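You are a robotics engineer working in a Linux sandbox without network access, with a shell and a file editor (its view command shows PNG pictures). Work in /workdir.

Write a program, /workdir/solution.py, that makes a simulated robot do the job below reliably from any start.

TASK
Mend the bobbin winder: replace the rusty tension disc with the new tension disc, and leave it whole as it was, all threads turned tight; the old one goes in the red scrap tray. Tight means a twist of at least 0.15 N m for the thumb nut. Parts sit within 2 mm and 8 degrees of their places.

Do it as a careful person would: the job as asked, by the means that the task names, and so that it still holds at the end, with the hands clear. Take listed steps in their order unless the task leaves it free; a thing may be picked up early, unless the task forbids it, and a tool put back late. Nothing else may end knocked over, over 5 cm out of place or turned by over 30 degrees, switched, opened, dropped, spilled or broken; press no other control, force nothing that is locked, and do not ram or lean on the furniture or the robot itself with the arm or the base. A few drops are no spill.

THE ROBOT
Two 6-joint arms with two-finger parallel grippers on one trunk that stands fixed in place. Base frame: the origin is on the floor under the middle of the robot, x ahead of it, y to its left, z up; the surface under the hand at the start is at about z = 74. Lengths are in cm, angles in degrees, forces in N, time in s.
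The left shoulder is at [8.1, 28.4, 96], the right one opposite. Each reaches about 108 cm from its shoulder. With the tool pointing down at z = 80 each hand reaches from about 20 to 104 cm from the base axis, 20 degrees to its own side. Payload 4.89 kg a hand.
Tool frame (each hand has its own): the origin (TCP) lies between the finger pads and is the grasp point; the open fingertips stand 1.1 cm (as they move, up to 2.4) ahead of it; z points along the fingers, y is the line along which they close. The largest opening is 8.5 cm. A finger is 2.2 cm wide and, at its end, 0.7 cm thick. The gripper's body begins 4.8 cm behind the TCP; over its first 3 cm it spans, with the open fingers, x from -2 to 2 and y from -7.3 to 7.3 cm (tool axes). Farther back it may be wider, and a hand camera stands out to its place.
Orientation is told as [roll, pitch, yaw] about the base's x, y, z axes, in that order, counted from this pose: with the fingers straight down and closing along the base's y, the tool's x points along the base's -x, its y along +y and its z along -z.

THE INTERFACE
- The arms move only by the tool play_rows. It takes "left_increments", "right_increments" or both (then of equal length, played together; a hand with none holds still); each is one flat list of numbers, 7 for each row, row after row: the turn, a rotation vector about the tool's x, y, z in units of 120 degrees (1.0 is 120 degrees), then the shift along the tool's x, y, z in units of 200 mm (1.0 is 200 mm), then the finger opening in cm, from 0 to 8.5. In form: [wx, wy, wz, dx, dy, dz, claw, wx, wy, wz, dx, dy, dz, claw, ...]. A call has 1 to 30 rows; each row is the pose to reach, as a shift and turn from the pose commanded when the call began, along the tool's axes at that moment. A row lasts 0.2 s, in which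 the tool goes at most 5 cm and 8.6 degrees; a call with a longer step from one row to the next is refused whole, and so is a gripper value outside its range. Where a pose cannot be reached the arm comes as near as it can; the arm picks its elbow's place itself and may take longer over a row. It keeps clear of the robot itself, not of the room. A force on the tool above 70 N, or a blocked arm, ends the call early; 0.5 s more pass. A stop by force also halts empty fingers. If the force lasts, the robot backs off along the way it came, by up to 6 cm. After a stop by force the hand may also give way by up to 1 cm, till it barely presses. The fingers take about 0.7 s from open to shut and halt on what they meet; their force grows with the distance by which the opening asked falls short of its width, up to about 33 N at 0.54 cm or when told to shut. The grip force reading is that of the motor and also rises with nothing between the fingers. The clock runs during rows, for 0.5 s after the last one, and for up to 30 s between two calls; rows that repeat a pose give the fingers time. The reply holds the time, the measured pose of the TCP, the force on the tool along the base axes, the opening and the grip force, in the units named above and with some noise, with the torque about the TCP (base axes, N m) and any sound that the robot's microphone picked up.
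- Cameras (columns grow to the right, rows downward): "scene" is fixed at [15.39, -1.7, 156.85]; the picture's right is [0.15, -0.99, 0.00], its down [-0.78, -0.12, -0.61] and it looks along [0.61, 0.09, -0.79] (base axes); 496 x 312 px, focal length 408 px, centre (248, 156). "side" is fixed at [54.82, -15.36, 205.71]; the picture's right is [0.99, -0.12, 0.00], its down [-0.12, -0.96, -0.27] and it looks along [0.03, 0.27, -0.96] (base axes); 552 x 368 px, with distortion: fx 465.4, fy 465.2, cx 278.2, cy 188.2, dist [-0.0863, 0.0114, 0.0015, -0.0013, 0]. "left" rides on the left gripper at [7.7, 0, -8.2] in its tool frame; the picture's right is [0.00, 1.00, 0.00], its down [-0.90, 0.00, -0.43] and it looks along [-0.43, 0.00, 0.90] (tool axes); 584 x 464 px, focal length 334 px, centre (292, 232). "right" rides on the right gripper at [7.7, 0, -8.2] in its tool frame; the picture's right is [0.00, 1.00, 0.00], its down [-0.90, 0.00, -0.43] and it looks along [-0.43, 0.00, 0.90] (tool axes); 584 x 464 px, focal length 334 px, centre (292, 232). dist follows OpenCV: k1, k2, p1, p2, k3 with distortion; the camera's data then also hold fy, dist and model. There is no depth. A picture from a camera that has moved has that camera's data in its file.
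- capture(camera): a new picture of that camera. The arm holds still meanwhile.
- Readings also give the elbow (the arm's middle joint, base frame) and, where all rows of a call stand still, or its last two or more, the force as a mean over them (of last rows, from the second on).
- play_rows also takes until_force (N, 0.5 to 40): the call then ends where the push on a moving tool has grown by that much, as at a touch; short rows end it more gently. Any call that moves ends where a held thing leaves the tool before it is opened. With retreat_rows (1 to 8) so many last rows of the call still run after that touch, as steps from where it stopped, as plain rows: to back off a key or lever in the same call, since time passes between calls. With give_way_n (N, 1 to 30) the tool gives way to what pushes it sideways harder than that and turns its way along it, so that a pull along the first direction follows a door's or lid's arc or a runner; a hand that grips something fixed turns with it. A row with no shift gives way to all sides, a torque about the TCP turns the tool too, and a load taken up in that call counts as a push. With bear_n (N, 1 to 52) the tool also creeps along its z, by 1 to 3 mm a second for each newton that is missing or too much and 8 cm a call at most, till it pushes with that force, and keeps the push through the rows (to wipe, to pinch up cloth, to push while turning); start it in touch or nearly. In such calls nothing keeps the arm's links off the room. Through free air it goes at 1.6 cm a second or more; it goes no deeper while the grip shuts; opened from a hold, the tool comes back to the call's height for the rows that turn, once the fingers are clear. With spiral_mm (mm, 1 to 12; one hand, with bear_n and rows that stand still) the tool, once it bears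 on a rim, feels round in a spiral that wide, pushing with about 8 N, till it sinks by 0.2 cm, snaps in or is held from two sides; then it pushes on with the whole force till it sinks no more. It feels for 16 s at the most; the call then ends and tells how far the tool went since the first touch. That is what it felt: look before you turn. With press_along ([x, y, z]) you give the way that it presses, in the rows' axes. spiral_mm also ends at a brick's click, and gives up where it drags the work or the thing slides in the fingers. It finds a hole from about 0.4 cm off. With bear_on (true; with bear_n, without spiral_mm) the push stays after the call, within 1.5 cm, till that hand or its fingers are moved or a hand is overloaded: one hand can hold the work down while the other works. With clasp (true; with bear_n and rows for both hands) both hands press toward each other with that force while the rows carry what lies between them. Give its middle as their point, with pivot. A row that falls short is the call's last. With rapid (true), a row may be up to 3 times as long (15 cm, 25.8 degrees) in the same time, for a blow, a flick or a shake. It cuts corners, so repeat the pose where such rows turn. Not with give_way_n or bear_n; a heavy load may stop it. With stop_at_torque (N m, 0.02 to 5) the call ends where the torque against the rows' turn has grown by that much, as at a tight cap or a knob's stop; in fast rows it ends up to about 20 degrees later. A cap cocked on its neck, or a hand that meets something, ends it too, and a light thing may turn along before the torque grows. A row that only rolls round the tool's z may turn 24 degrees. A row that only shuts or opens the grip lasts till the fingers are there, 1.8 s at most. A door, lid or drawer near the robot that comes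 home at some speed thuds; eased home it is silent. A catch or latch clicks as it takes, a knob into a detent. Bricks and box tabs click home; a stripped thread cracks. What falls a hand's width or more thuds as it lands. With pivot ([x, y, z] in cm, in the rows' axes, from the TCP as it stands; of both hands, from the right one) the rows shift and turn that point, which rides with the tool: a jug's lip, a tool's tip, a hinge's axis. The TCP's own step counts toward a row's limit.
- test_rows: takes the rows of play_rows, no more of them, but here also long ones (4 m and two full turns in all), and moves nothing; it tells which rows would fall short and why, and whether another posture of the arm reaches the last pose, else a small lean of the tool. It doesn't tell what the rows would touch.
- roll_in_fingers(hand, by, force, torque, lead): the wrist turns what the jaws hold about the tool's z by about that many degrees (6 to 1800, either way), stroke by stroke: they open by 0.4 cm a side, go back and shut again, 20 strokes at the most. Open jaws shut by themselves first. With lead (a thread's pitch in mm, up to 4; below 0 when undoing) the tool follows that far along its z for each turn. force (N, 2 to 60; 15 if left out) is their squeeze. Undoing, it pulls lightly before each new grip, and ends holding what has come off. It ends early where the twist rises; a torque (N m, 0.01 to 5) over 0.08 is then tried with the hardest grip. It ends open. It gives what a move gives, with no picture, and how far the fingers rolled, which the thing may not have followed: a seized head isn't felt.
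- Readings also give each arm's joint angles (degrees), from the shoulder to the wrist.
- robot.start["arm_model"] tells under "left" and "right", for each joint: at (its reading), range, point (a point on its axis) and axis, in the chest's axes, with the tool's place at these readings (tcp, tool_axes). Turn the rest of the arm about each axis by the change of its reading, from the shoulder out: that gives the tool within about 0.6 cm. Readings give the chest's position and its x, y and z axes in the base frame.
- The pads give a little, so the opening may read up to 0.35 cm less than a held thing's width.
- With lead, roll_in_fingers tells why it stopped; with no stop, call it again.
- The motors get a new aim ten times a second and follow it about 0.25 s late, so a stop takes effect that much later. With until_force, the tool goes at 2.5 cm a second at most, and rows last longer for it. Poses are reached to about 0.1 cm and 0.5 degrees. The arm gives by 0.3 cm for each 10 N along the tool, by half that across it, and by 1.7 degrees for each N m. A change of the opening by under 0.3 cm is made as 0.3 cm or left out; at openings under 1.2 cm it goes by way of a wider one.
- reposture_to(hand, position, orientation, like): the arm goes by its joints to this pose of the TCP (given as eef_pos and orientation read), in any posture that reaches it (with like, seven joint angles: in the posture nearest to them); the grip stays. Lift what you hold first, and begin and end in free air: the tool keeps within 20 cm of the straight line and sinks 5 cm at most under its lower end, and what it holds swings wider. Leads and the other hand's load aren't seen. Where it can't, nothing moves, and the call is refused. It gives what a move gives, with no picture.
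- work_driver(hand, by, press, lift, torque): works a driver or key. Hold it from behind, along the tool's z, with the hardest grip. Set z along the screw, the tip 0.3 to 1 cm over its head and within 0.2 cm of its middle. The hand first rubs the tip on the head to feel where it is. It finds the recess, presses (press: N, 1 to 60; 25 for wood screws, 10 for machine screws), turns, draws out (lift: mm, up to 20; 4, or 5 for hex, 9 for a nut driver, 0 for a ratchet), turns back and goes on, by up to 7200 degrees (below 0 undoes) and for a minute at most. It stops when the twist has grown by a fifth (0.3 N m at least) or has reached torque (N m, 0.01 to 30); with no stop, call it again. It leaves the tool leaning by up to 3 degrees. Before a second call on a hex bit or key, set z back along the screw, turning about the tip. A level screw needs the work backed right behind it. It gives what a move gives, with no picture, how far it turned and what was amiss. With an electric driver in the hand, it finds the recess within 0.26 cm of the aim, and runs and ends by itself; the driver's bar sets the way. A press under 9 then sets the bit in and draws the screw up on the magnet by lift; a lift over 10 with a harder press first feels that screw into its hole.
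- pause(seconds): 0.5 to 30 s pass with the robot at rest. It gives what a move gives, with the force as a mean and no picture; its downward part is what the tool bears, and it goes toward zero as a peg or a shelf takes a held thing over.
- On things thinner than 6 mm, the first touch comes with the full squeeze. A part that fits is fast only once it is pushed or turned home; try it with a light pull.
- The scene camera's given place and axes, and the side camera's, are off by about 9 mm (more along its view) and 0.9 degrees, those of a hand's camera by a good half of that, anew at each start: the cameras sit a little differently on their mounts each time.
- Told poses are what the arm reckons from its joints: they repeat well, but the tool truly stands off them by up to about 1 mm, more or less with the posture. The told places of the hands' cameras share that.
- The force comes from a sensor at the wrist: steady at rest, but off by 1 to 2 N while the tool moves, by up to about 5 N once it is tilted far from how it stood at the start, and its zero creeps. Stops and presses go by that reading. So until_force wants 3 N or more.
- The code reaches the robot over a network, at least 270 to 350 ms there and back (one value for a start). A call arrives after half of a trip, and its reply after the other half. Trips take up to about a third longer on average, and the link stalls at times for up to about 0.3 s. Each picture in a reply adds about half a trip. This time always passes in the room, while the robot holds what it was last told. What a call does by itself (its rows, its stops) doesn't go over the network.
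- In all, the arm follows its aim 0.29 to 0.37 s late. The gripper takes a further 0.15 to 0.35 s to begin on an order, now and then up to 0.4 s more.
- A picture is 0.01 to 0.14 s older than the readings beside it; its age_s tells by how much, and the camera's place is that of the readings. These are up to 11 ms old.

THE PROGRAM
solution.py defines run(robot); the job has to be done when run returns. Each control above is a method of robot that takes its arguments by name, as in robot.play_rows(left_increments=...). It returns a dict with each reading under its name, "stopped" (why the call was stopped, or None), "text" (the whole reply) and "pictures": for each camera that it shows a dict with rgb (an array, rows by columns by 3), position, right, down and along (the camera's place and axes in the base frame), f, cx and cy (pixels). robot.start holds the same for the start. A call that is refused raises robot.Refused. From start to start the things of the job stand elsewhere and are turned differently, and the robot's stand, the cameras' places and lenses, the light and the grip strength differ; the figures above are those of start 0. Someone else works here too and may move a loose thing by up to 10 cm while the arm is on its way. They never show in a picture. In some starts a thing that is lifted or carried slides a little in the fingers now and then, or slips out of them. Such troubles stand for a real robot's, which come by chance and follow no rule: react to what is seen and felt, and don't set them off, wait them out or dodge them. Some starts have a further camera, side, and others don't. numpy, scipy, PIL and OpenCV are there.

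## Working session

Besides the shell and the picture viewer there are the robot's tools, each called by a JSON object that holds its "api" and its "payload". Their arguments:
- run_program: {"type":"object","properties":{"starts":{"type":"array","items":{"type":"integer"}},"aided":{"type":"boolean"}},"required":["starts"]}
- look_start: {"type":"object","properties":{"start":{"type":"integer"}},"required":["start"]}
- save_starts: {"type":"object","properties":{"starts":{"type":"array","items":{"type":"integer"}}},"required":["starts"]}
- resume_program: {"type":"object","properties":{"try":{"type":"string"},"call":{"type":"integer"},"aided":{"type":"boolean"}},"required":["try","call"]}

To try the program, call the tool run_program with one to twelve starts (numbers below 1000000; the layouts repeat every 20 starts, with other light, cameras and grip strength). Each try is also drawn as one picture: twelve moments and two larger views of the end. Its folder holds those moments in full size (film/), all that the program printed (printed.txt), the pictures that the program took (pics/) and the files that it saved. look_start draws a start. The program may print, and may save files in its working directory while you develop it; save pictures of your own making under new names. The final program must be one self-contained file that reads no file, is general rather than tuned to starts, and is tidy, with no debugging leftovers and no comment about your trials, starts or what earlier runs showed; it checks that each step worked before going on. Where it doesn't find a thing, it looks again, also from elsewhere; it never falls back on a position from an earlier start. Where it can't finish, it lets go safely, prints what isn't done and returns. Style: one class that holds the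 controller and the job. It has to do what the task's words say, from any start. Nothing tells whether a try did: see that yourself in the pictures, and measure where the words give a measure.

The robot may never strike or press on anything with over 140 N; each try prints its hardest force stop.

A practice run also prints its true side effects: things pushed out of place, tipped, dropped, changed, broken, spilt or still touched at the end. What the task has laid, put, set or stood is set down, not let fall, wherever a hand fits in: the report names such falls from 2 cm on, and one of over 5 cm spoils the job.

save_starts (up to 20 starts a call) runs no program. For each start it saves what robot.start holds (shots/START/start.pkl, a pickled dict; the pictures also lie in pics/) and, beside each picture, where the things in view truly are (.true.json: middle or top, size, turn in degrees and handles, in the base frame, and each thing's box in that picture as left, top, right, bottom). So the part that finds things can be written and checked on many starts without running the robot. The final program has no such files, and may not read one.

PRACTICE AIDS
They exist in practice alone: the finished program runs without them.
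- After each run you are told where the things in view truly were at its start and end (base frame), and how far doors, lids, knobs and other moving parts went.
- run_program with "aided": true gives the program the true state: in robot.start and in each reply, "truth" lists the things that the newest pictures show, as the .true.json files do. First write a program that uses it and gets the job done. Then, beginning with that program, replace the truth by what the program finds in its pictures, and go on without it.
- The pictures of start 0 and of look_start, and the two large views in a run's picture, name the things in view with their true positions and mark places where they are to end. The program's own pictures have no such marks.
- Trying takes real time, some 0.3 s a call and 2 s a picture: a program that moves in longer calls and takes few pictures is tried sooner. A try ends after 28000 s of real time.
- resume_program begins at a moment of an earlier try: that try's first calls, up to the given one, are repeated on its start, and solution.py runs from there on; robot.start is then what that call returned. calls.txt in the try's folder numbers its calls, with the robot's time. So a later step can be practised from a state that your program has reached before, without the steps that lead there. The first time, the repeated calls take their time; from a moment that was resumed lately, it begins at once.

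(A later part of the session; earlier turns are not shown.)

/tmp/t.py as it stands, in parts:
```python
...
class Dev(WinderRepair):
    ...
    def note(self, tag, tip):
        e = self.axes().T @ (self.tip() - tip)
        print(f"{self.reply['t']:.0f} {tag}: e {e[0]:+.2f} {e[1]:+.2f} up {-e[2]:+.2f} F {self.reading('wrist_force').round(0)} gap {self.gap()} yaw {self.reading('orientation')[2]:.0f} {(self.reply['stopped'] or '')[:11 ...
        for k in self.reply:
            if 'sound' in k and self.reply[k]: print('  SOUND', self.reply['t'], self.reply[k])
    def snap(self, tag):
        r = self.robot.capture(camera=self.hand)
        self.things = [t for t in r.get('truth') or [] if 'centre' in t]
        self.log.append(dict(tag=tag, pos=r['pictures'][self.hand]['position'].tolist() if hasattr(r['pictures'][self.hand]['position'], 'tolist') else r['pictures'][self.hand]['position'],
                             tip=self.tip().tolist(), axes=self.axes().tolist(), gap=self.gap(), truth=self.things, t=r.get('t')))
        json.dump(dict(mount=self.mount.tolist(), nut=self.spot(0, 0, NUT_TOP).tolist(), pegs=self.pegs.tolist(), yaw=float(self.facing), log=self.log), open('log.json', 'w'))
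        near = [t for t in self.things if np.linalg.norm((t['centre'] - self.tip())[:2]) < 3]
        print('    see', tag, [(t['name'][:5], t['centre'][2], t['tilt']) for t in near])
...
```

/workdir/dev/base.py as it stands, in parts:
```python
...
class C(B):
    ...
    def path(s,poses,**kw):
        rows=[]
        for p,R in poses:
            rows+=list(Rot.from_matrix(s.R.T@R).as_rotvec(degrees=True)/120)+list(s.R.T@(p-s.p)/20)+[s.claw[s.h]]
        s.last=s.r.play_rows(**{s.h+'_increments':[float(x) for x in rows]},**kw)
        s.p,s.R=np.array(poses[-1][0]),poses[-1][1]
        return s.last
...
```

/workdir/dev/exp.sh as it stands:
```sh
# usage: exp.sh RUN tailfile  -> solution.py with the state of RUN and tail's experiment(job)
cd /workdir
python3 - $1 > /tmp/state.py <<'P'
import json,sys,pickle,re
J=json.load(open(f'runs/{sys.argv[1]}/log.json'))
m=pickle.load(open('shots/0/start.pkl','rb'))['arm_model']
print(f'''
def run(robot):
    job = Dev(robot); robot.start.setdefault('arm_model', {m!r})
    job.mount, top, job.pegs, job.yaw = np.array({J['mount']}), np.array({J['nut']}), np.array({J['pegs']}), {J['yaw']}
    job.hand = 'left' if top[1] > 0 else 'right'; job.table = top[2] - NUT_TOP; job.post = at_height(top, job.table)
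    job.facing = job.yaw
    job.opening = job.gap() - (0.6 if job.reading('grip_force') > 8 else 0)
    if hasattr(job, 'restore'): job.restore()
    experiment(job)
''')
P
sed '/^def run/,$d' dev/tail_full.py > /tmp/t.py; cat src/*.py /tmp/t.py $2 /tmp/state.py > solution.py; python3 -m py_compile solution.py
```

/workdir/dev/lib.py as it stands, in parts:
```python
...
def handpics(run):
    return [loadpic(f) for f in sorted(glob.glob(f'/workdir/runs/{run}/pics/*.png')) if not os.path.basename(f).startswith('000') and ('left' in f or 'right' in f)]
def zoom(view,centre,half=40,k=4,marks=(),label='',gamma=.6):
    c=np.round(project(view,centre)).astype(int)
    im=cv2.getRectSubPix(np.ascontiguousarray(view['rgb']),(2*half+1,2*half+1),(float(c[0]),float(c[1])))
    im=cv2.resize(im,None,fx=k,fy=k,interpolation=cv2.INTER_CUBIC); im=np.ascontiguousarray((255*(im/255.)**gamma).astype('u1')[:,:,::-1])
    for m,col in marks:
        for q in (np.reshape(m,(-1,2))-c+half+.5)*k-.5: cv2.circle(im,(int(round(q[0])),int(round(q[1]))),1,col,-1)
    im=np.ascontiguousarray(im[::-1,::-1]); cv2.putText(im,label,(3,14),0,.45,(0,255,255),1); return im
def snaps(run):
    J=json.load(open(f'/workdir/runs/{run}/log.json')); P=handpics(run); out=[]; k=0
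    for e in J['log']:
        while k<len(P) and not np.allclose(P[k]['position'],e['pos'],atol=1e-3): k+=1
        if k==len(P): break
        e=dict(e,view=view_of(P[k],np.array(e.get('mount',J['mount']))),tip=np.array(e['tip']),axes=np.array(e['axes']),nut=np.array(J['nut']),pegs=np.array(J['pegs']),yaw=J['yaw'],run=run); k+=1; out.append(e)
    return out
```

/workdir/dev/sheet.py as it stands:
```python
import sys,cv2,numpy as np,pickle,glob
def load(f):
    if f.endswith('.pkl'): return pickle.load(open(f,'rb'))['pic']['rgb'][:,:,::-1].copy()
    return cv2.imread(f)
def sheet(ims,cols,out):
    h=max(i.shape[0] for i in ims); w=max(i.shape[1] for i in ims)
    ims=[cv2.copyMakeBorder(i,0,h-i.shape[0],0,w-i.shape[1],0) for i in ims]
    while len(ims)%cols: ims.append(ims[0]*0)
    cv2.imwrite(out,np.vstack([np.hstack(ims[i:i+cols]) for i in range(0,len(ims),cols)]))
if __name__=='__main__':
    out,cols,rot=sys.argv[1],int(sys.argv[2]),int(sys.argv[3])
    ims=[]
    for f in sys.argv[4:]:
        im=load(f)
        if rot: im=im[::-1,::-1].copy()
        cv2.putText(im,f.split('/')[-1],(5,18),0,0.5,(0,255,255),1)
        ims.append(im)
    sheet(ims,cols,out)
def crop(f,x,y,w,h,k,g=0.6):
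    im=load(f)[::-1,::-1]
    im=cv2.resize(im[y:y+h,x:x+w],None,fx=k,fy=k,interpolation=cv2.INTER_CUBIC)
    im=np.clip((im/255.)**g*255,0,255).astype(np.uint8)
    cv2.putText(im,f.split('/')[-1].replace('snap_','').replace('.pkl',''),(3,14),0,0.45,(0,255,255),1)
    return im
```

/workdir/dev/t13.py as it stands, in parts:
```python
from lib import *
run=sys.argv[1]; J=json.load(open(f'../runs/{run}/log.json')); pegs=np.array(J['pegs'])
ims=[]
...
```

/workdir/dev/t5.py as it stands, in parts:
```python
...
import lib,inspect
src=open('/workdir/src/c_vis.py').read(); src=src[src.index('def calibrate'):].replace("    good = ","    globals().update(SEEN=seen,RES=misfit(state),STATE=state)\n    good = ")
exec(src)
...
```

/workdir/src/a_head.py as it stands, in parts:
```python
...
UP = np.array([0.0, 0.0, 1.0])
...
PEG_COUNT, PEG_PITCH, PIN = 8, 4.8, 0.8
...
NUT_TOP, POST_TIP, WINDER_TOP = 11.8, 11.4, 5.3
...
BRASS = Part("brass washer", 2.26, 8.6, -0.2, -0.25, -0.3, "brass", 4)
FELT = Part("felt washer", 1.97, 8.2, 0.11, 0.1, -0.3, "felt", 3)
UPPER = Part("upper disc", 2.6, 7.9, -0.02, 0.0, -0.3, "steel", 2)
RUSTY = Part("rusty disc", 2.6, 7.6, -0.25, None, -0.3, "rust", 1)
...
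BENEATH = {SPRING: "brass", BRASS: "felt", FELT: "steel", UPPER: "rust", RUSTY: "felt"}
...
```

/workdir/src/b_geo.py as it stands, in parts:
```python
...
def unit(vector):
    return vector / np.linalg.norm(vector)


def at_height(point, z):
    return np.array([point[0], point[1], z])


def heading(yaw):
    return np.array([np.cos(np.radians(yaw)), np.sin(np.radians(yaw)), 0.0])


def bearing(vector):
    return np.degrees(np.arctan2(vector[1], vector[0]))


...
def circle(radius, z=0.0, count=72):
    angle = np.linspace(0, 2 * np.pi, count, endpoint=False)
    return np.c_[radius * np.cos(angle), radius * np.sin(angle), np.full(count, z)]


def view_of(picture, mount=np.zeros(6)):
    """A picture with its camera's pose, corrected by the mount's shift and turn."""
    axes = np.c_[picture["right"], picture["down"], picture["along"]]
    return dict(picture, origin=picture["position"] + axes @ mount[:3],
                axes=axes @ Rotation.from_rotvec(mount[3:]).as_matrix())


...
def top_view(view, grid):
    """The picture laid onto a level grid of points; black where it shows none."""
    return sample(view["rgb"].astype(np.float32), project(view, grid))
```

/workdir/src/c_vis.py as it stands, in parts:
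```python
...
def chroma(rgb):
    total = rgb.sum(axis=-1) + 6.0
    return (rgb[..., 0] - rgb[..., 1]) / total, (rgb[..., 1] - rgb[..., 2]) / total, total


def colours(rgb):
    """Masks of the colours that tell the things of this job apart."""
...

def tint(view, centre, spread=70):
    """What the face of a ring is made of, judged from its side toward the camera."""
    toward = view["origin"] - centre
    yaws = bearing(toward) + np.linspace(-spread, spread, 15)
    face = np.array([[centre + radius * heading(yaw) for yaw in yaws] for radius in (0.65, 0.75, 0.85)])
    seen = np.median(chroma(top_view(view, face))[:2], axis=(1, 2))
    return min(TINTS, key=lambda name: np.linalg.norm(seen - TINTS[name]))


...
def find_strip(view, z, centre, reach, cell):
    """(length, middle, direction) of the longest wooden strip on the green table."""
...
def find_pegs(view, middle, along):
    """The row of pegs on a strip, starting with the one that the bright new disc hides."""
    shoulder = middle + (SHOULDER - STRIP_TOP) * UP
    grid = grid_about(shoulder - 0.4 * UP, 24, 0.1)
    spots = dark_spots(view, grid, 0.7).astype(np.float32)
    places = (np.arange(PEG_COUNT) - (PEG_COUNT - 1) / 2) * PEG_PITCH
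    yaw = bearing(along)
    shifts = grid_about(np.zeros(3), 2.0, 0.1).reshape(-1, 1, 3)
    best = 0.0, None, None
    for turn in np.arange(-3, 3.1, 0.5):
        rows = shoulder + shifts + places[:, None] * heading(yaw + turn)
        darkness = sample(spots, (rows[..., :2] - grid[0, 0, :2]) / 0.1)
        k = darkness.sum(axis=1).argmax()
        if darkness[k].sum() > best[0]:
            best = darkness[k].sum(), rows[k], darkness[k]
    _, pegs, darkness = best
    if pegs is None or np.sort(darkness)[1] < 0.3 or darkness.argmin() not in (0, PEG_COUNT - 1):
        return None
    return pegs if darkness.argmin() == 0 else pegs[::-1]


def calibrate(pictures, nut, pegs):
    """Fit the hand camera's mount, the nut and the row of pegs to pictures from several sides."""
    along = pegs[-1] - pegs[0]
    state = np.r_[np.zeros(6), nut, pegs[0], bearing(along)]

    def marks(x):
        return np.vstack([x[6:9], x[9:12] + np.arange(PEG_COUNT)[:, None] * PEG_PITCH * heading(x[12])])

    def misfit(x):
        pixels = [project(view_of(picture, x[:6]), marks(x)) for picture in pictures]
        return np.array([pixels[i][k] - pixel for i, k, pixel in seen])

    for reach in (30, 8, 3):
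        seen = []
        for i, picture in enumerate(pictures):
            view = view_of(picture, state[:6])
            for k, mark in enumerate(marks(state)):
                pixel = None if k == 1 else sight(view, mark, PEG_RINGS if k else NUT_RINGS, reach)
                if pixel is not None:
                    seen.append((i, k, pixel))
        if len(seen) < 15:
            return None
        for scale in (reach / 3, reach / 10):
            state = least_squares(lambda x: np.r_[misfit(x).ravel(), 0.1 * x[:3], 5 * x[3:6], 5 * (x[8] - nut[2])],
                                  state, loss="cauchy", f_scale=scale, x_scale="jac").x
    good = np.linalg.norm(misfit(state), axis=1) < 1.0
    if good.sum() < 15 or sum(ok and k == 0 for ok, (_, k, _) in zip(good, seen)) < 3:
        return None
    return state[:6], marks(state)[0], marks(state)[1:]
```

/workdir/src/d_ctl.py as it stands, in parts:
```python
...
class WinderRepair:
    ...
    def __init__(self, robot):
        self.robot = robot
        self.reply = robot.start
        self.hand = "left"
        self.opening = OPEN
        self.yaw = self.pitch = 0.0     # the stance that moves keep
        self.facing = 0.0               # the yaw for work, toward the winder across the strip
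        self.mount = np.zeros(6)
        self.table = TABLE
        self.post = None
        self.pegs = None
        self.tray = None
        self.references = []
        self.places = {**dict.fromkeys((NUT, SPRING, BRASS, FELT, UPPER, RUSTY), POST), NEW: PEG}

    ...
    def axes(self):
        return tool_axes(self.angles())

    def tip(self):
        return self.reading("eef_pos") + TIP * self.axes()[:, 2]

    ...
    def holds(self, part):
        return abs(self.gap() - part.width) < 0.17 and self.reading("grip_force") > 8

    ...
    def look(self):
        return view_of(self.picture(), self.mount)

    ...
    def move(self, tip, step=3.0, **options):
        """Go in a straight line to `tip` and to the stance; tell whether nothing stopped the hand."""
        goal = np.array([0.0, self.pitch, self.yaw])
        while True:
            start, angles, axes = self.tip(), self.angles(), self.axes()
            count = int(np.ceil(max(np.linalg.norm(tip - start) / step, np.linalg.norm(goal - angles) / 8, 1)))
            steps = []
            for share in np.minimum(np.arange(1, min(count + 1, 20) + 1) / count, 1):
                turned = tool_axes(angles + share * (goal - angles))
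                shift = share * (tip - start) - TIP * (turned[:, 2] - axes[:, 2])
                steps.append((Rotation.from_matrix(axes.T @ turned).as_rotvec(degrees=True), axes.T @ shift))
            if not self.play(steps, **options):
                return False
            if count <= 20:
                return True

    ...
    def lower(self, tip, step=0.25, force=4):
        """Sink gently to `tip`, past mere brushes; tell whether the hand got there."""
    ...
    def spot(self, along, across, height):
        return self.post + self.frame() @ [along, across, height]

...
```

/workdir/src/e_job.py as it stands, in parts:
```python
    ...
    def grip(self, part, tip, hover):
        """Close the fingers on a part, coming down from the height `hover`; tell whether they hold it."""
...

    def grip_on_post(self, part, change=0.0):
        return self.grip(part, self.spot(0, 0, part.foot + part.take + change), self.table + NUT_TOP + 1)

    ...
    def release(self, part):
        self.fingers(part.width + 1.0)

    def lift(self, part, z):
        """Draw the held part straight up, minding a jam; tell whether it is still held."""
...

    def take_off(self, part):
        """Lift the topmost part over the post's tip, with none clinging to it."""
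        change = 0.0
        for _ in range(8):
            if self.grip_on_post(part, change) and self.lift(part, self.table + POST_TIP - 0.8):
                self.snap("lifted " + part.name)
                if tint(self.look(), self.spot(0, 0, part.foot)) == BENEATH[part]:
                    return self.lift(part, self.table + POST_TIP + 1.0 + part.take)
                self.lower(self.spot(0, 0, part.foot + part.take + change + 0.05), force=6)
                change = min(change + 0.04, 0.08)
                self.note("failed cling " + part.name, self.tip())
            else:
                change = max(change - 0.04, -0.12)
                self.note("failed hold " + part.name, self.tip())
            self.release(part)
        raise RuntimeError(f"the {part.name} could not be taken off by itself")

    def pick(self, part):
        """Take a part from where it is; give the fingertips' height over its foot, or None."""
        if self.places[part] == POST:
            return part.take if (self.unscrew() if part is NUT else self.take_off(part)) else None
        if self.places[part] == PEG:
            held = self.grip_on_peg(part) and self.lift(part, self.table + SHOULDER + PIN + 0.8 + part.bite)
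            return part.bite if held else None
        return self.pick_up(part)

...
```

{"api": "resume_program", "payload": {"try": "017_start103", "call": 177, "aided": true}}

```text
start 103: the program ran to its end; ended at 1068 s after 335 calls; force stops 0; side effects: none; picture: runs/026_start103/film.png
truly, at the start (base frame, cm): tension disc middle [41.5, 5.4, 75.9], turned -135.0 degrees; tension disc middle [66.3, 11.2, 82.0], turned -135.0 degrees; brass washer middle [66.3, 11.2, 82.8], turned -135.0 degrees; tension spring middle [66.3, 11.2, 83.7], turned -135.0 degrees; thumb nut middle [66.3, 11.2, 85.1], turned -135.0 degrees; rusty tension disc middle [66.3, 11.2, 81.7], turned -135.0 degrees; red scrap tray top [52.4, -7.4, 74.4], turned -56.0 degrees; scrap tray middle [52.4, -7.4, 75.2], turned -146.0 degrees; winder leaflet middle [78.7, -9.4, 87.3], turned -142.0 degrees
truly, at the end (base frame, cm): tension disc middle [41.5, 5.4, 75.9], turned -135.0 degrees; tension disc middle [66.3, 11.2, 82.0], turned -122.0 degrees; felt washer middle [55.1, 18.9, 75.9], turned -135.0 degrees; brass washer middle [51.6, 15.6, 75.9], turned -134.0 degrees; tension spring middle [48.3, 12.2, 76.4], turned -135.0 degrees; thumb nut middle [44.8, 8.8, 76.4], turned -136.0 degrees; rusty tension disc middle [66.3, 11.1, 81.7], turned -121.0 degrees; red scrap tray top [52.4, -7.4, 74.4], turned -56.0 degrees; winder leaflet middle [78.7, -9.4, 87.3], turned -142.0 degrees; scrap tray middle [52.4, -7.4, 75.2], turned -146.0 degrees
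s 0.0 > 5 r 0.0 F [ 0.  1. -0.] [ 3.  1. -2.] gap 2.6
r -3.0
r -1.0
f 0.0 > 5 r 0.0 F [ 1.  1. -0.] [ 2.  2. -1.] gap 2.6
r 4.0
s 0.0 > 5 f 0.0 F [ 2.  0. -1.] [ 6.  1. -2.] gap 2.6 > 10 r 0.0 F [-3. -1. -1.] [ 2.  2. -4.] gap 2.6
  STOP 771.4 [66.4 11.3 83.2] 1.95 stopped in row 4 (left hand): the held thing left the tool; the commanded pose is now the measured one
f 0.0 > 5 f 0.0 F [2. 1. 0.] [ 5.  2. -2.] gap 2.56 > 10 f 0.0 F [ 1. -0. -0.] [ 4.  1. -2.] gap 2.56 > 16 s -3.0 F [ 8.  9. -4.] [ 1.  1. -3.] gap 1.89
r -5.0
f 0.0 > 5 f 0.0 F [1. 1. 0.] [ 2.  2. -1.] gap 2.56 > 10 f 0.0 F [-2. -1. -1.] [ 1.  2. -4.] gap 2.52 > 16 f 0.0 F [ 9. 10. -1.] [11. 11. -7.] gap 2.52
r 0.0
f 0.0 > 5 f 0.0 F [ 1.  0. -1.] [ 1.  2. -2.] gap 2.52 > 10 f 0.0 F [-0. -0. -1.] [-0.  0. -3.] gap 2.52 > 16 f 0.0 F [10. 10. -3.] [14.  8. -8.] gap 2.52
r 3.0
f 0.0 > 5 f 0.0 F [ 2.  1. -0.] [ 4.  1. -2.] gap 2.52 > 10 f 0.0 F [-0. -2. -2.] [ 0. -1. -3.] gap 2.52 > 16 f 0.0 F [ 9.  6. -4.] [ 11.  10. -10.] gap 2.52
r -3.0
```

```bash
cd /workdir
python3 - <<'E'
import re
def sub(f,a,b):
    s=open(f).read(); assert a in s,(f,a); open(f,'w').write(s.replace(a,b))
sub('src/d_ctl.py',"        self.yaw = self.pitch = 0.0     # the stance that moves keep\n","        self.lean = self.pitch = self.yaw = 0.0     # the stance that moves keep\n")
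sub('src/d_ctl.py',"goal = np.array([0.0, self.pitch, self.yaw])","goal = np.array([self.lean, self.pitch, self.yaw])")
sub('src/a_head.py','1.97, 8.2, 0.11,','1.97, 8.2, 0.1,')
sub('src/a_head.py','2.6, 7.9, -0.02, 0.0,','2.6, 7.9, -0.1, 0.0,')
s=open('src/e_job.py').read()
a=s.index('    def take_off(self, part):'); b=s.index('    def pick(self, part):')
s=s[:a]+'''    def came_alone(self, part):
        """Tell whether the rest of the stack has stayed down while this part is lifted."""
        self.snap("lifted " + part.name)
        view = self.look()
        rusty = part is RUSTY or tint(view, self.spot(0, 0, RUSTY.foot + 0.1), 40, (1.15, 1.2, 1.25)) == "rust"
        return rusty and tint(view, self.spot(0, 0, part.foot)) == BENEATH[part]

    def wipe(self, part, lean):
        """Lean the held part, so that one clinging below it bears on the post, and draw it up along the post."""
        low, high = self.spot(0, 0, part.foot + 0.8), self.spot(0, 0, POST_TIP - 0.8)
        self.lower(low)
        self.lean = lean
        self.move(low)
        push = 0.3 * unit(at_height(self.axes()[:, 2], 0))
        self.move(low + push, 0.1)
        self.move(high + push, 0.2, until_force=20)
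        self.lean = 0.0
        self.move(high)
        self.note("failed: wiped " + part.name, high)

    def take_off(self, part):
        """Lift the topmost part over the post's tip, with none clinging to it."""
        deeper = 0.0
        for attempt in range(12):
            if self.grip_on_post(part, deeper) and self.lift(part, self.table + POST_TIP - 0.8):
                alone = self.came_alone(part)
                if not alone:
                    self.wipe(part, 10 if attempt % 2 else -10)
                    alone = self.holds(part) and self.came_alone(part)
                if alone:
                    return self.lift(part, self.table + POST_TIP + 1.0 + part.take)
                self.lower(self.spot(0, 0, part.foot + part.take + 0.3))
                self.note("failed cling " + part.name, self.tip())
            else:
                deeper = min(deeper + 0.04, 0.12)
                self.note("failed hold " + part.name, self.tip())
            self.release(part)
        raise RuntimeError(f"the {part.name} could not be taken off by itself")

'''+s[b:]
s=s.replace('''def grip_on_post(self, part, change=0.0):
        return self.grip(part, self.spot(0, 0, part.foot + part.take + change)''','''def grip_on_post(self, part, deeper=0.0):
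        return self.grip(part, self.spot(0, 0, part.foot + part.take - deeper)''')
open('src/e_job.py','w').write(s)
sub('src/c_vis.py','def tint(view, centre, spread=70):','def tint(view, centre, spread=70, radii=(0.65, 0.75, 0.85)):')
sub('src/c_vis.py','for radius in (0.65, 0.75, 0.85)]','for radius in radii]')
s=open('src/c_vis.py').read()
a=s.index('    _, pegs, darkness = best'); b=s.index('def calibrate')
s=s[:a]+'''    _, pegs, darkness = best
    if pegs is None or darkness[1:-1].min() < 0.15:
        return None
    around = np.vstack([circle(radius, -0.4) for radius in np.linspace(0.6, 1.5, 10)])
    covered = 1 - colours(top_view(view, pegs[:, None] + around))["wood"].mean(axis=1)
    if covered.argmax() not in (0, PEG_COUNT - 1) or covered.max() < np.sort(covered)[-2] + 0.15:
        return None
    return pegs if covered.argmax() == 0 else pegs[::-1]


'''+s[b:]
s=s.replace('starting with the one that the bright new disc hides','starting with the one that bears the new disc')
open('src/c_vis.py','w').write(s)
E
cd dev; cat > t14.py <<'E'
from lib import *
exec(open('/workdir/src/c_vis.py').read().replace("    if covered.argmax() not in","    global COV; COV=covered\n    if covered.argmax() not in"))
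import collections
C=collections.Counter()
for d in sorted(glob.glob('../runs/01[2367]_*')):
    run=os.path.basename(d)
    if not os.path.exists(d+'/log.json'): continue
    J=json.load(open(d+'/log.json')); pegs=np.array(J['pegs']); nut=np.array(J['nut'])
    new=pegs[0] if np.linalg.norm(pegs[0]-nut)>np.linalg.norm(pegs[-1]-nut) else pegs[-1]
    o=[]
    for p in handpics(run)[:3]:
        v=view_of(p); s=find_strip(v,74.8,pegs.mean(0),40,.2); COV=np.zeros(8)
        q=find_pegs(v,*s[1:]) if s and s[0]>35 else None
        o.append(('none' if q is None else 'ok' if np.linalg.norm(q[0]-new)<3 else 'BAD')+'%.2f/%.2f'%tuple(np.sort(COV)[-2:]))
    for e in snaps(run):
        if e['tag'].startswith('lifted') and 'rusty' not in e['tag']:
            b=e['nut']-NUT_TOP*UP; P=[p for p in BENEATH if p.name in e['tag']][0]
            C[(P.name,tint(e['view'],b+P.foot*UP),tint(e['view'],b+(RUSTY.foot+.1)*UP,40,(1.15,1.2,1.25)))]+=1
    print(run,*o,end=' | ')
print(C)
E
python3 t14.py
```

```text
012_start1 ok0.18/0.73 ok0.17/0.78 ok0.17/0.68 | 012_start10 ok0.10/0.84 ok0.12/0.83 ok0.15/0.83 | 012_start11 ok0.10/0.85 ok0.10/0.84 ok0.08/0.80 | 012_start12 ok0.27/0.87 ok0.35/0.84 ok0.27/0.88 | 012_start13 ok0.08/0.81 ok0.08/0.80 ok0.07/0.78 | 012_start2 ok0.20/0.85 ok0.26/0.79 ok0.18/0.88 | 012_start3 ok0.16/0.80 ok0.15/0.85 ok0.18/0.77 | 012_start4 ok0.18/0.79 ok0.17/0.81 ok0.21/0.75 | 012_start5 ok0.07/0.84 ok0.08/0.82 ok0.09/0.82 | 012_start6 ok0.11/0.81 ok0.11/0.82 ok0.12/0.79 | 012_start7 ok0.26/0.89 ok0.21/0.88 ok0.28/0.86 | 012_start8 ok0.50/0.77 ok0.33/0.86 ok0.53/0.74 | 013_start1 ok0.18/0.72 ok0.18/0.78 ok0.17/0.70 | 013_start10 ok0.10/0.84 ok0.11/0.82 ok0.14/0.82 | 013_start11 ok0.09/0.85 ok0.08/0.84 ok0.09/0.80 | 013_start13 ok0.05/0.79 ok0.08/0.80 ok0.07/0.79 |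 013_start14 ok0.15/0.88 ok0.13/0.88 ok0.22/0.88 | 013_start15 ok0.13/0.83 ok0.11/0.82 ok0.13/0.82 | 013_start3 ok0.15/0.79 ok0.15/0.84 ok0.19/0.75 | 013_start4 ok0.18/0.80 ok0.18/0.85 ok0.20/0.73 | 013_start5 ok0.06/0.85 ok0.07/0.82 ok0.10/0.83 | 013_start6 ok0.11/0.81 ok0.12/0.82 ok0.12/0.78 | 013_start7 ok0.25/0.88 ok0.20/0.87 ok0.28/0.84 | 013_start8 ok0.51/0.80 ok0.31/0.86 ok0.54/0.76 | 016_start17 ok0.10/0.80 ok0.10/0.80 ok0.09/0.77 | 016_start18 ok0.13/0.84 ok0.10/0.77 ok0.14/0.85 | 016_start22 ok0.14/0.81 ok0.12/0.72 ok0.14/0.79 | 016_start24 ok0.10/0.81 ok0.11/0.80 ok0.11/0.82 | 016_start27 ok0.34/0.88 ok0.22/0.89 ok0.36/0.86 | 016_start32 ok0.20/0.83 ok0.19/0.83 ok0.15/0.82 | 017_start100 ok0.18/0.71 ok0.15/0.74 ok0.16/0.49 | 017_start101 ok0.07/0.82 ok0.07/0.80 ok0.07/0.83 | 017_start102 ok0.26/0.84 ok0.27/0.81 ok0.20/0.85 | 017_start103 ok0.11/0.83 ok0.09/0.79 ok0.15/0.84 | 017_start104 ok0.10/0.85 ok0.09/0.83 ok0.11/0.83 | 017_start105 ok0.13/0.84 ok0.13/0.84 ok0.14/0.82 | 017_start106 ok0.20/0.69 ok0.17/0.75 ok0.17/0.48 | 017_start107 ok0.13/0.82 ok0.11/0.84 ok0.12/0.76 | 017_start108 ok0.15/0.73 ok0.14/0.82 ok0.14/0.61 | 017_start109 ok0.13/0.84 ok0.12/0.81 ok0.14/0.85 | 017_start111 ok0.08/0.82 ok0.07/0.83 ok0.08/0.76 | 017_start115 ok0.10/0.77 ok0.12/0.79 ok0.09/0.78 | Counter({('upper disc', 'rust', 'rust'): 25, ('spring', 'brass', 'rust'): 16, ('felt washer', 'steel', 'rust'): 16, ('brass washer', 'felt', 'rust'): 15, ('brass washer', 'felt', 'wood'): 14, ('spring', 'brass', 'wood'): 13, ('felt washer', 'steel', 'wood'): 13, ('upper disc', 'steel', 'steel'): 10, ('upper disc', 'rust', 'wood'): 4, ('felt washer', 'rust', 'rust'): 4, ('upper disc', 'felt', 'steel'): 3})
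```

```bash
cd /workdir/dev; cat > t15.py <<'E'
from lib import *
import collections
C=collections.defaultdict(list)
for d in sorted(glob.glob('../runs/01[23567]_*')):
    run=os.path.basename(d)
    if not os.path.exists(d+'/log.json'): continue
    for e in snaps(run):
        if e['tag'].startswith('lifted') and 'rusty' not in e['tag']:
            b=e['nut']-NUT_TOP*UP; P=[p for p in BENEATH if p.name in e['tag']][0]; v=e['view']
            c=b+(RUSTY.foot+.1)*UP; yaws=bearing(v['origin']-c)+np.linspace(-40,40,15)
            face=np.array([[c+r*heading(y) for y in yaws] for r in np.arange(1.0,1.5,.05)])
            red,yel,_=chroma(top_view(v,face))
            C[P.name,tint(v,b+P.foot*UP)].append(np.r_[np.median(red,1),np.median(yel,1)])
for k,a in C.items():
    a=np.array(a); print(k,len(a),'red min',a[:,:10].min(0).round(2),'max',a[:,:10].max(0).round(2))
E
python3 t15.py
```

```text
('spring', 'brass') 30 red min [ 0.01  0.02  0.05  0.11  0.12  0.04 -0.   -0.02 -0.02 -0.02] max [0.12 0.1  0.17 0.22 0.22 0.15 0.07 0.04 0.03 0.03]
('brass washer', 'felt') 30 red min [ 0.01  0.03  0.06  0.12  0.13  0.06  0.01 -0.01 -0.02 -0.02] max [0.13 0.12 0.2  0.23 0.21 0.16 0.08 0.04 0.03 0.03]
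('felt washer', 'steel') 30 red min [-0.01 -0.    0.04  0.1   0.12  0.05  0.01 -0.01 -0.02 -0.02] max [0.04 0.11 0.2  0.24 0.22 0.15 0.09 0.05 0.03 0.03]
('upper disc', 'rust') 30 red min [ 0.2   0.2   0.2   0.17  0.12  0.03 -0.   -0.01 -0.02 -0.02] max [0.26 0.26 0.25 0.23 0.22 0.2  0.09 0.03 0.03 0.03]
('upper disc', 'steel') 10 red min [-0.04 -0.04 -0.04 -0.04 -0.03 -0.03 -0.03 -0.02 -0.02 -0.02] max [0.   0.   0.01 0.01 0.01 0.01 0.01 0.01 0.01 0.01]
('upper disc', 'felt') 3 red min [ 0.52  0.47  0.31  0.12  0.04  0.   -0.01 -0.01 -0.01 -0.  ] max [ 0.55  0.52  0.4   0.21  0.07  0.02 -0.   -0.   -0.   -0.  ]
('felt washer', 'rust') 4 red min [0.24 0.23 0.23 0.21 0.17 0.09 0.03 0.01 0.01 0.01] max [0.25 0.25 0.25 0.24 0.23 0.18 0.07 0.03 0.02 0.02]
```

```bash
cd /workdir; sed -i 's/40, (1.15, 1.2, 1.25)) == "rust"/40, (1.15, 1.2)) != "steel"/' src/e_job.py; cat > dev/x2.py <<'E'
def experiment(job):
    def see():
        r = job.robot.capture(camera=job.hand)
        T = [t for t in r.get('truth') or [] if 'centre' in t and np.linalg.norm((t['centre'] - job.post)[:2]) < 1]
        g = lambda n: next((t for t in T if t['name'].startswith(n)), None)
        u, r = g('tension disc'), g('rusty')
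        return ((r['yaw'] - u['yaw'] + 180) % 360 - 180 if u and r else None)
    ev = []
    job.note = lambda tag, tip: ev.append(tag.replace(' upper disc', '').replace('failed', '').strip(': ')[0]); job.snap = lambda tag: None
    for k in range(26):
        job.yaw = job.facing; ev.append('|')
        job.grip_on_post(UPPER); ev.pop()
        job.move(job.tip() - .08 * UP); job.release(UPPER)
        try: job.take_off(UPPER)
        except RuntimeError as e: ev.append('X'); continue
        job.lower(job.spot(0, 0, POST_TIP - .8), .15)
        d = see(); job.yaw += d or 0; job.move(job.tip()); ev.append(f'{d:.0f}' if d is not None else '?')
        job.lower(job.spot(0, 0, UPPER.foot)); job.release(UPPER)
    print(''.join(ev))
E
sh dev/exp.sh 017_start103 dev/x2.py
```

```text
(no output)
```

{"api": "resume_program", "payload": {"try": "017_start103", "call": 177, "aided": true}}

```text
start 103: the program ran to its end; ended at 2280 s after 953 calls; force stops 0; side effects: none; picture: runs/027_start103/film.png
truly, at the start (base frame, cm): tension disc middle [41.5, 5.4, 75.9], turned -135.0 degrees; tension disc middle [66.3, 11.2, 82.0], turned -135.0 degrees; brass washer middle [66.3, 11.2, 82.8], turned -135.0 degrees; tension spring middle [66.3, 11.2, 83.7], turned -135.0 degrees; thumb nut middle [66.3, 11.2, 85.1], turned -135.0 degrees; rusty tension disc middle [66.3, 11.2, 81.7], turned -135.0 degrees; red scrap tray top [52.4, -7.4, 74.4], turned -56.0 degrees; scrap tray middle [52.4, -7.4, 75.2], turned -146.0 degrees; winder leaflet middle [78.7, -9.4, 87.3], turned -142.0 degrees
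truly, at the end (base frame, cm): tension disc middle [41.5, 5.4, 75.9], turned -135.0 degrees; tension disc middle [66.3, 11.1, 82.0], turned -144.0 degrees; felt washer middle [55.1, 18.9, 75.9], turned -135.0 degrees; brass washer middle [51.6, 15.6, 75.9], turned -134.0 degrees; tension spring middle [48.3, 12.2, 76.4], turned -135.0 degrees; thumb nut middle [44.8, 8.8, 76.4], turned -136.0 degrees; rusty tension disc middle [66.3, 11.2, 81.7], turned -144.0 degrees; red scrap tray top [52.4, -7.4, 74.4], turned -56.0 degrees; winder leaflet middle [78.7, -9.4, 87.3], turned -142.0 degrees; scrap tray middle [52.4, -7.4, 75.2], turned -146.0 degrees
  STOP 560.6 [66.3 11.1 84.2] 1.72 stopped in row 8 (left hand): the held thing left the tool; the commanded pose is now the measured one
  STOP 990.3 [66.4 11.3 84.2] 1.95 stopped in row 11 (left hand): the held thing left the tool; the commanded pose is now the measured one
  STOP 1286.0 [66.4 11.2 84.2] 2.04 stopped in row 11 (left hand): the held thing left the tool; the commanded pose is now the measured one
  STOP 1810.0 [65.9 10.7 84.5] 1.99 stopped in row 11 (left hand): the held thing left the tool; the commanded pose is now the measured one
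  STOP 1898.4 [66.5 11.1 84.5] 1.95 stopped in row 11 (left hand): the held thing left the tool; the commanded pose is now the measured one
  STOP 1993.4 [66.4 11.3 84.2] 1.95 stopped in row 11 (left hand): the held thing left the tool; the commanded pose is now the measured one
  STOP 2238.6 [66.4 11.3 84.4] 1.91 stopped in row 11 (left hand): the held thing left the tool; the commanded pose is now the measured one
|ghgwcg0|g-5|gwcg4|g0|g-1|g0|g4|gwcg-3|g0|g-2|g-1|g21|gwcgwcg-7|g-2|g-2|gwcgwcg1|g0|g2|g2|gwcg6|gwcg-3|gwcg0|g-1|g0|g-1|gwcg6
```

```bash
cd /workdir; python3 - <<'E'
s=open('src/e_job.py').read()
a=s.index('    def wipe(self, part, lean):'); b=s.index('    def pick(self, part):')
s=s[:a]+'''    def loosen(self, part, lean):
        """Lean the held part so that one clinging below it bears on the post, rub it there, and lower both."""
        low = self.spot(0, 0, part.foot + 0.7)
        self.lower(low)
        self.lean = lean
        self.move(low)
        push = 0.25 * unit(at_height(self.axes()[:, 2], 0))
        self.move(low + push, 0.1)
        self.move(low + push + 0.8 * UP, 0.2)
        self.lean = 0.0
        self.move(low + 0.8 * UP)
        self.lower(low - 0.5 * UP)

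    def take_off(self, part):
        """Lift the topmost part over the post's tip, with none clinging to it."""
        deeper = 0.0
        for attempt in range(12):
            if not (self.grip_on_post(part, deeper) and self.lift(part, self.table + POST_TIP - 0.8)):
                self.note("failed hold " + part.name, self.tip())
                deeper = min(deeper + 0.04, 0.12)
            elif self.came_alone(part):
                return self.lift(part, self.table + POST_TIP + 1.0 + part.take)
            else:
                self.note("failed cling " + part.name, self.tip())
                self.loosen(part, 10 if attempt % 2 else -10)
            self.release(part)
        raise RuntimeError(f"the {part.name} could not be taken off by itself")

'''+s[b:]
open('src/e_job.py','w').write(s)
E
sed -i 's/job.move(job.tip() - .08 \* UP); job.release(UPPER)/job.move(job.tip() - .12 * UP); job.release(UPPER)/; s/range(26)/range(34)/' dev/x2.py; sh dev/exp.sh 017_start103 dev/x2.py
```

```text
(no output)
```

{"api": "resume_program", "payload": {"try": "017_start103", "call": 177, "aided": true}}

```text
start 103: the program ran to its end; ended at 3133 s after 1406 calls; force stops 0; side effects: none; picture: runs/028_start103/film.png
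truly, at the start (base frame, cm): tension disc middle [41.5, 5.4, 75.9], turned -135.0 degrees; tension disc middle [66.3, 11.2, 82.0], turned -135.0 degrees; brass washer middle [66.3, 11.2, 82.8], turned -135.0 degrees; tension spring middle [66.3, 11.2, 83.7], turned -135.0 degrees; thumb nut middle [66.3, 11.2, 85.1], turned -135.0 degrees; rusty tension disc middle [66.3, 11.2, 81.7], turned -135.0 degrees; red scrap tray top [52.4, -7.4, 74.4], turned -56.0 degrees; scrap tray middle [52.4, -7.4, 75.2], turned -146.0 degrees; winder leaflet middle [78.7, -9.4, 87.3], turned -142.0 degrees
truly, at the end (base frame, cm): tension disc middle [41.5, 5.4, 75.9], turned -135.0 degrees; tension disc middle [66.3, 11.2, 82.0], turned -123.0 degrees; felt washer middle [55.1, 18.9, 75.9], turned -135.0 degrees; brass washer middle [51.6, 15.6, 75.9], turned -134.0 degrees; tension spring middle [48.3, 12.2, 76.4], turned -135.0 degrees; thumb nut middle [44.8, 8.8, 76.4], turned -136.0 degrees; rusty tension disc middle [66.4, 11.2, 81.7], turned -120.0 degrees; red scrap tray top [52.4, -7.4, 74.4], turned -56.0 degrees; winder leaflet middle [78.7, -9.4, 87.3], turned -142.0 degrees; scrap tray middle [52.4, -7.4, 75.2], turned -146.0 degrees
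|g0|gcgcgcgcgcg3|g-4|gcgcg3|g-3|g1|g-1|g0|g-1|g1|g0|g0|g0|g0|gcg3|gcg1|gcgcg0|g0|g0|g0|g0|g0|g-11|g0|gcgcgcg1|gcgcgcgcgcg0|gcgcgcg0|gcg0|g1|gcgcg0|gcgcgcg0|g1|g0|g1
```

```bash
cd /workdir; sed -i 's/push = 0.25 \* unit/push = 0.3 * unit/; s/low + push + 0.8 \* UP/low + push + 1.4 * UP/; s/self.move(low + 0.8 \* UP)/self.move(low + 1.4 * UP)/; s/for attempt in range(12)/for attempt in range(16)/' src/e_job.py; cd dev; cat > t16.py <<'E'
from lib import *
ims=[]
for n in map(int,sys.argv[1].split(',')):
  for r in (17,18,22,32):
    f=f'../runs/016_start{r}/drop{n}.pkl'
    if not os.path.exists(f): continue
    D=pickle.load(open(f,'rb'))
    if not D['views']: continue
    for v in D['views']:
        ims.append(zoom(v,np.array(D['truth']['centre']),38,2,(),f"{r}.{n} t{D['truth']['tilt']} z{D['truth']['centre'][2]}",gamma=.7))
sheet(ims,12,'/workdir/v/a.png')
E
python3 t16.py 0,1,2,3,4,5,6
```

```text
(no output)
```

View /workdir/v/a.png

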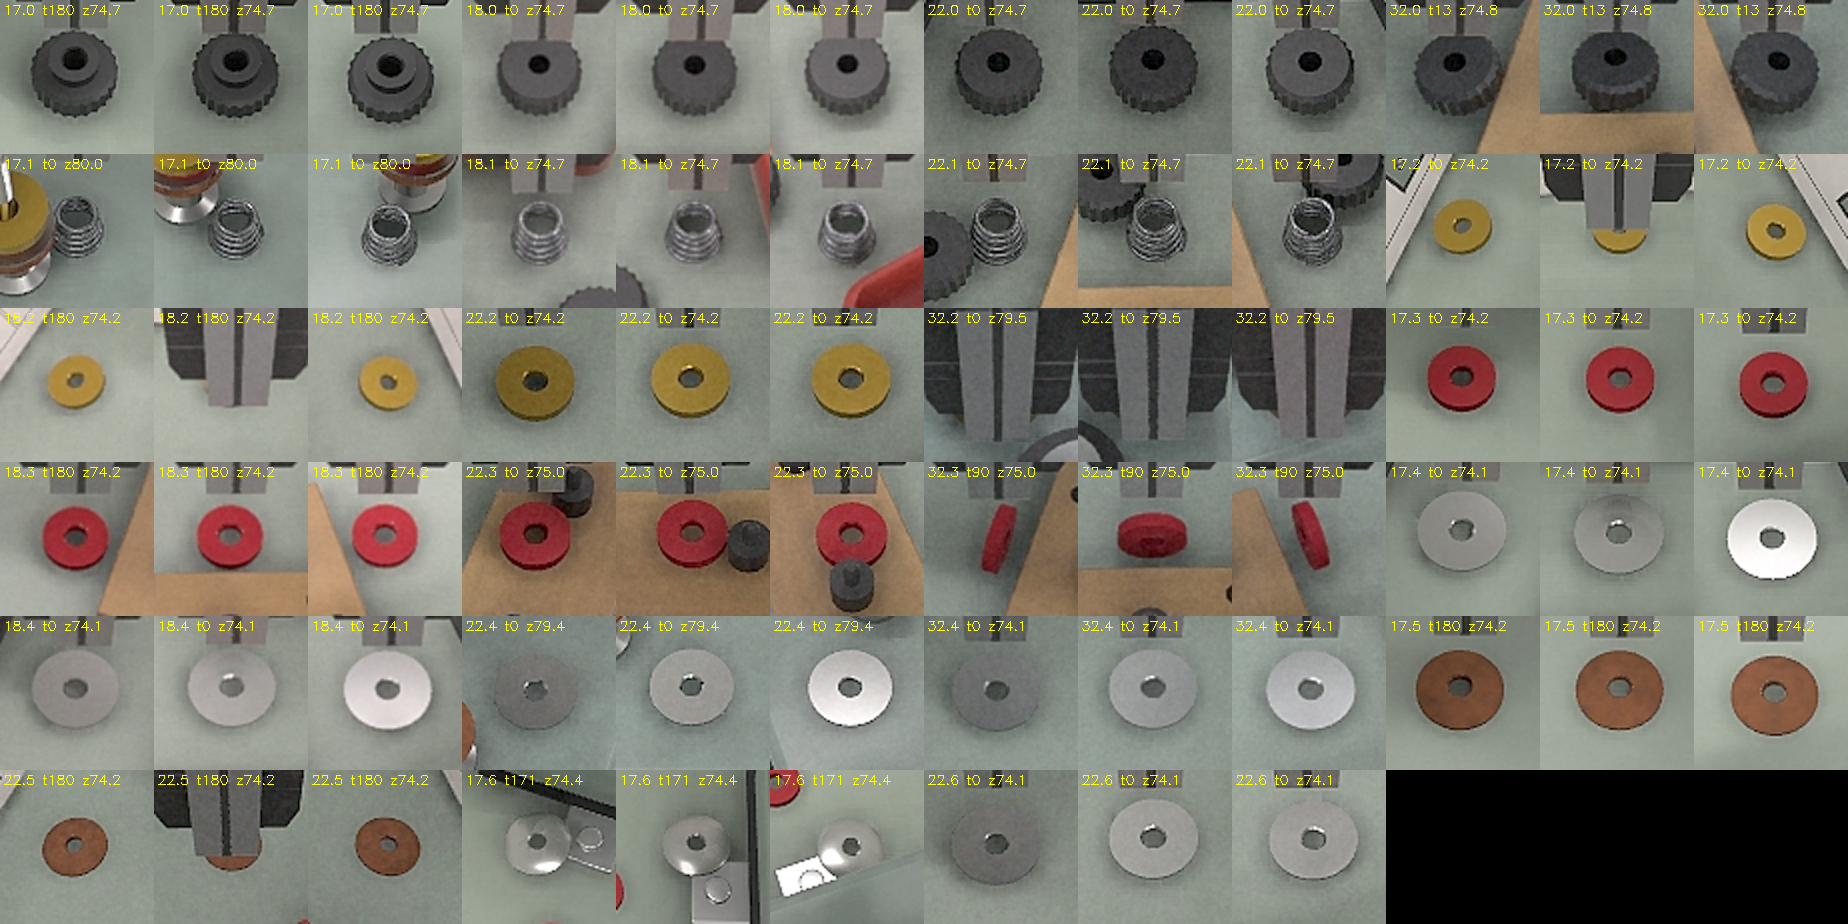

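```bash
cd /workdir/dev; cat > t17.py <<'E'
from lib import *
ims=[]
for run in sys.argv[1:]:
    J=json.load(open(f'../runs/{run}/log.json')); pegs=np.array(J['pegs']); post=np.array(J['nut'])-NUT_TOP*UP
    al=unit(pegs[-1]-pegs[0]); ac=np.cross(UP,al); ac*=np.sign(ac@(post-pegs[0]))
    A,Cc=np.meshgrid(np.arange(-40,50,.2),np.arange(-40,30,.2)); g=post+A[...,None]*al+Cc[...,None]*ac
    V=[view_of(p,np.array(J['mount'])) for p in handpics(run)]
    V=[v for v in V if abs(v['origin'][2]-post[2]-40.6)<1][:5]
    T=np.array([top_view(v,g) for v in V]); T[T.sum(-1)==0]=np.nan
    im=np.ascontiguousarray(np.nan_to_num(np.nanmedian(T,0)).astype('u1')[...,::-1])
    for a in range(-40,50,10):
        for c in range(-40,30,10): cv2.circle(im,(int((a+40)*5),int((c+40)*5)),1,(0,255,255),-1)
    cv2.circle(im,(200,200),4,(0,0,255),1); cv2.putText(im,run,(3,14),0,.45,(0,255,255),1); ims.append(im)
sheet(ims,4,'/workdir/v/a.png')
E
python3 t17.py 017_start10{0,1,2,3,5,7,9} 015_start19 2>/dev/null
```

```text
(no output)
```

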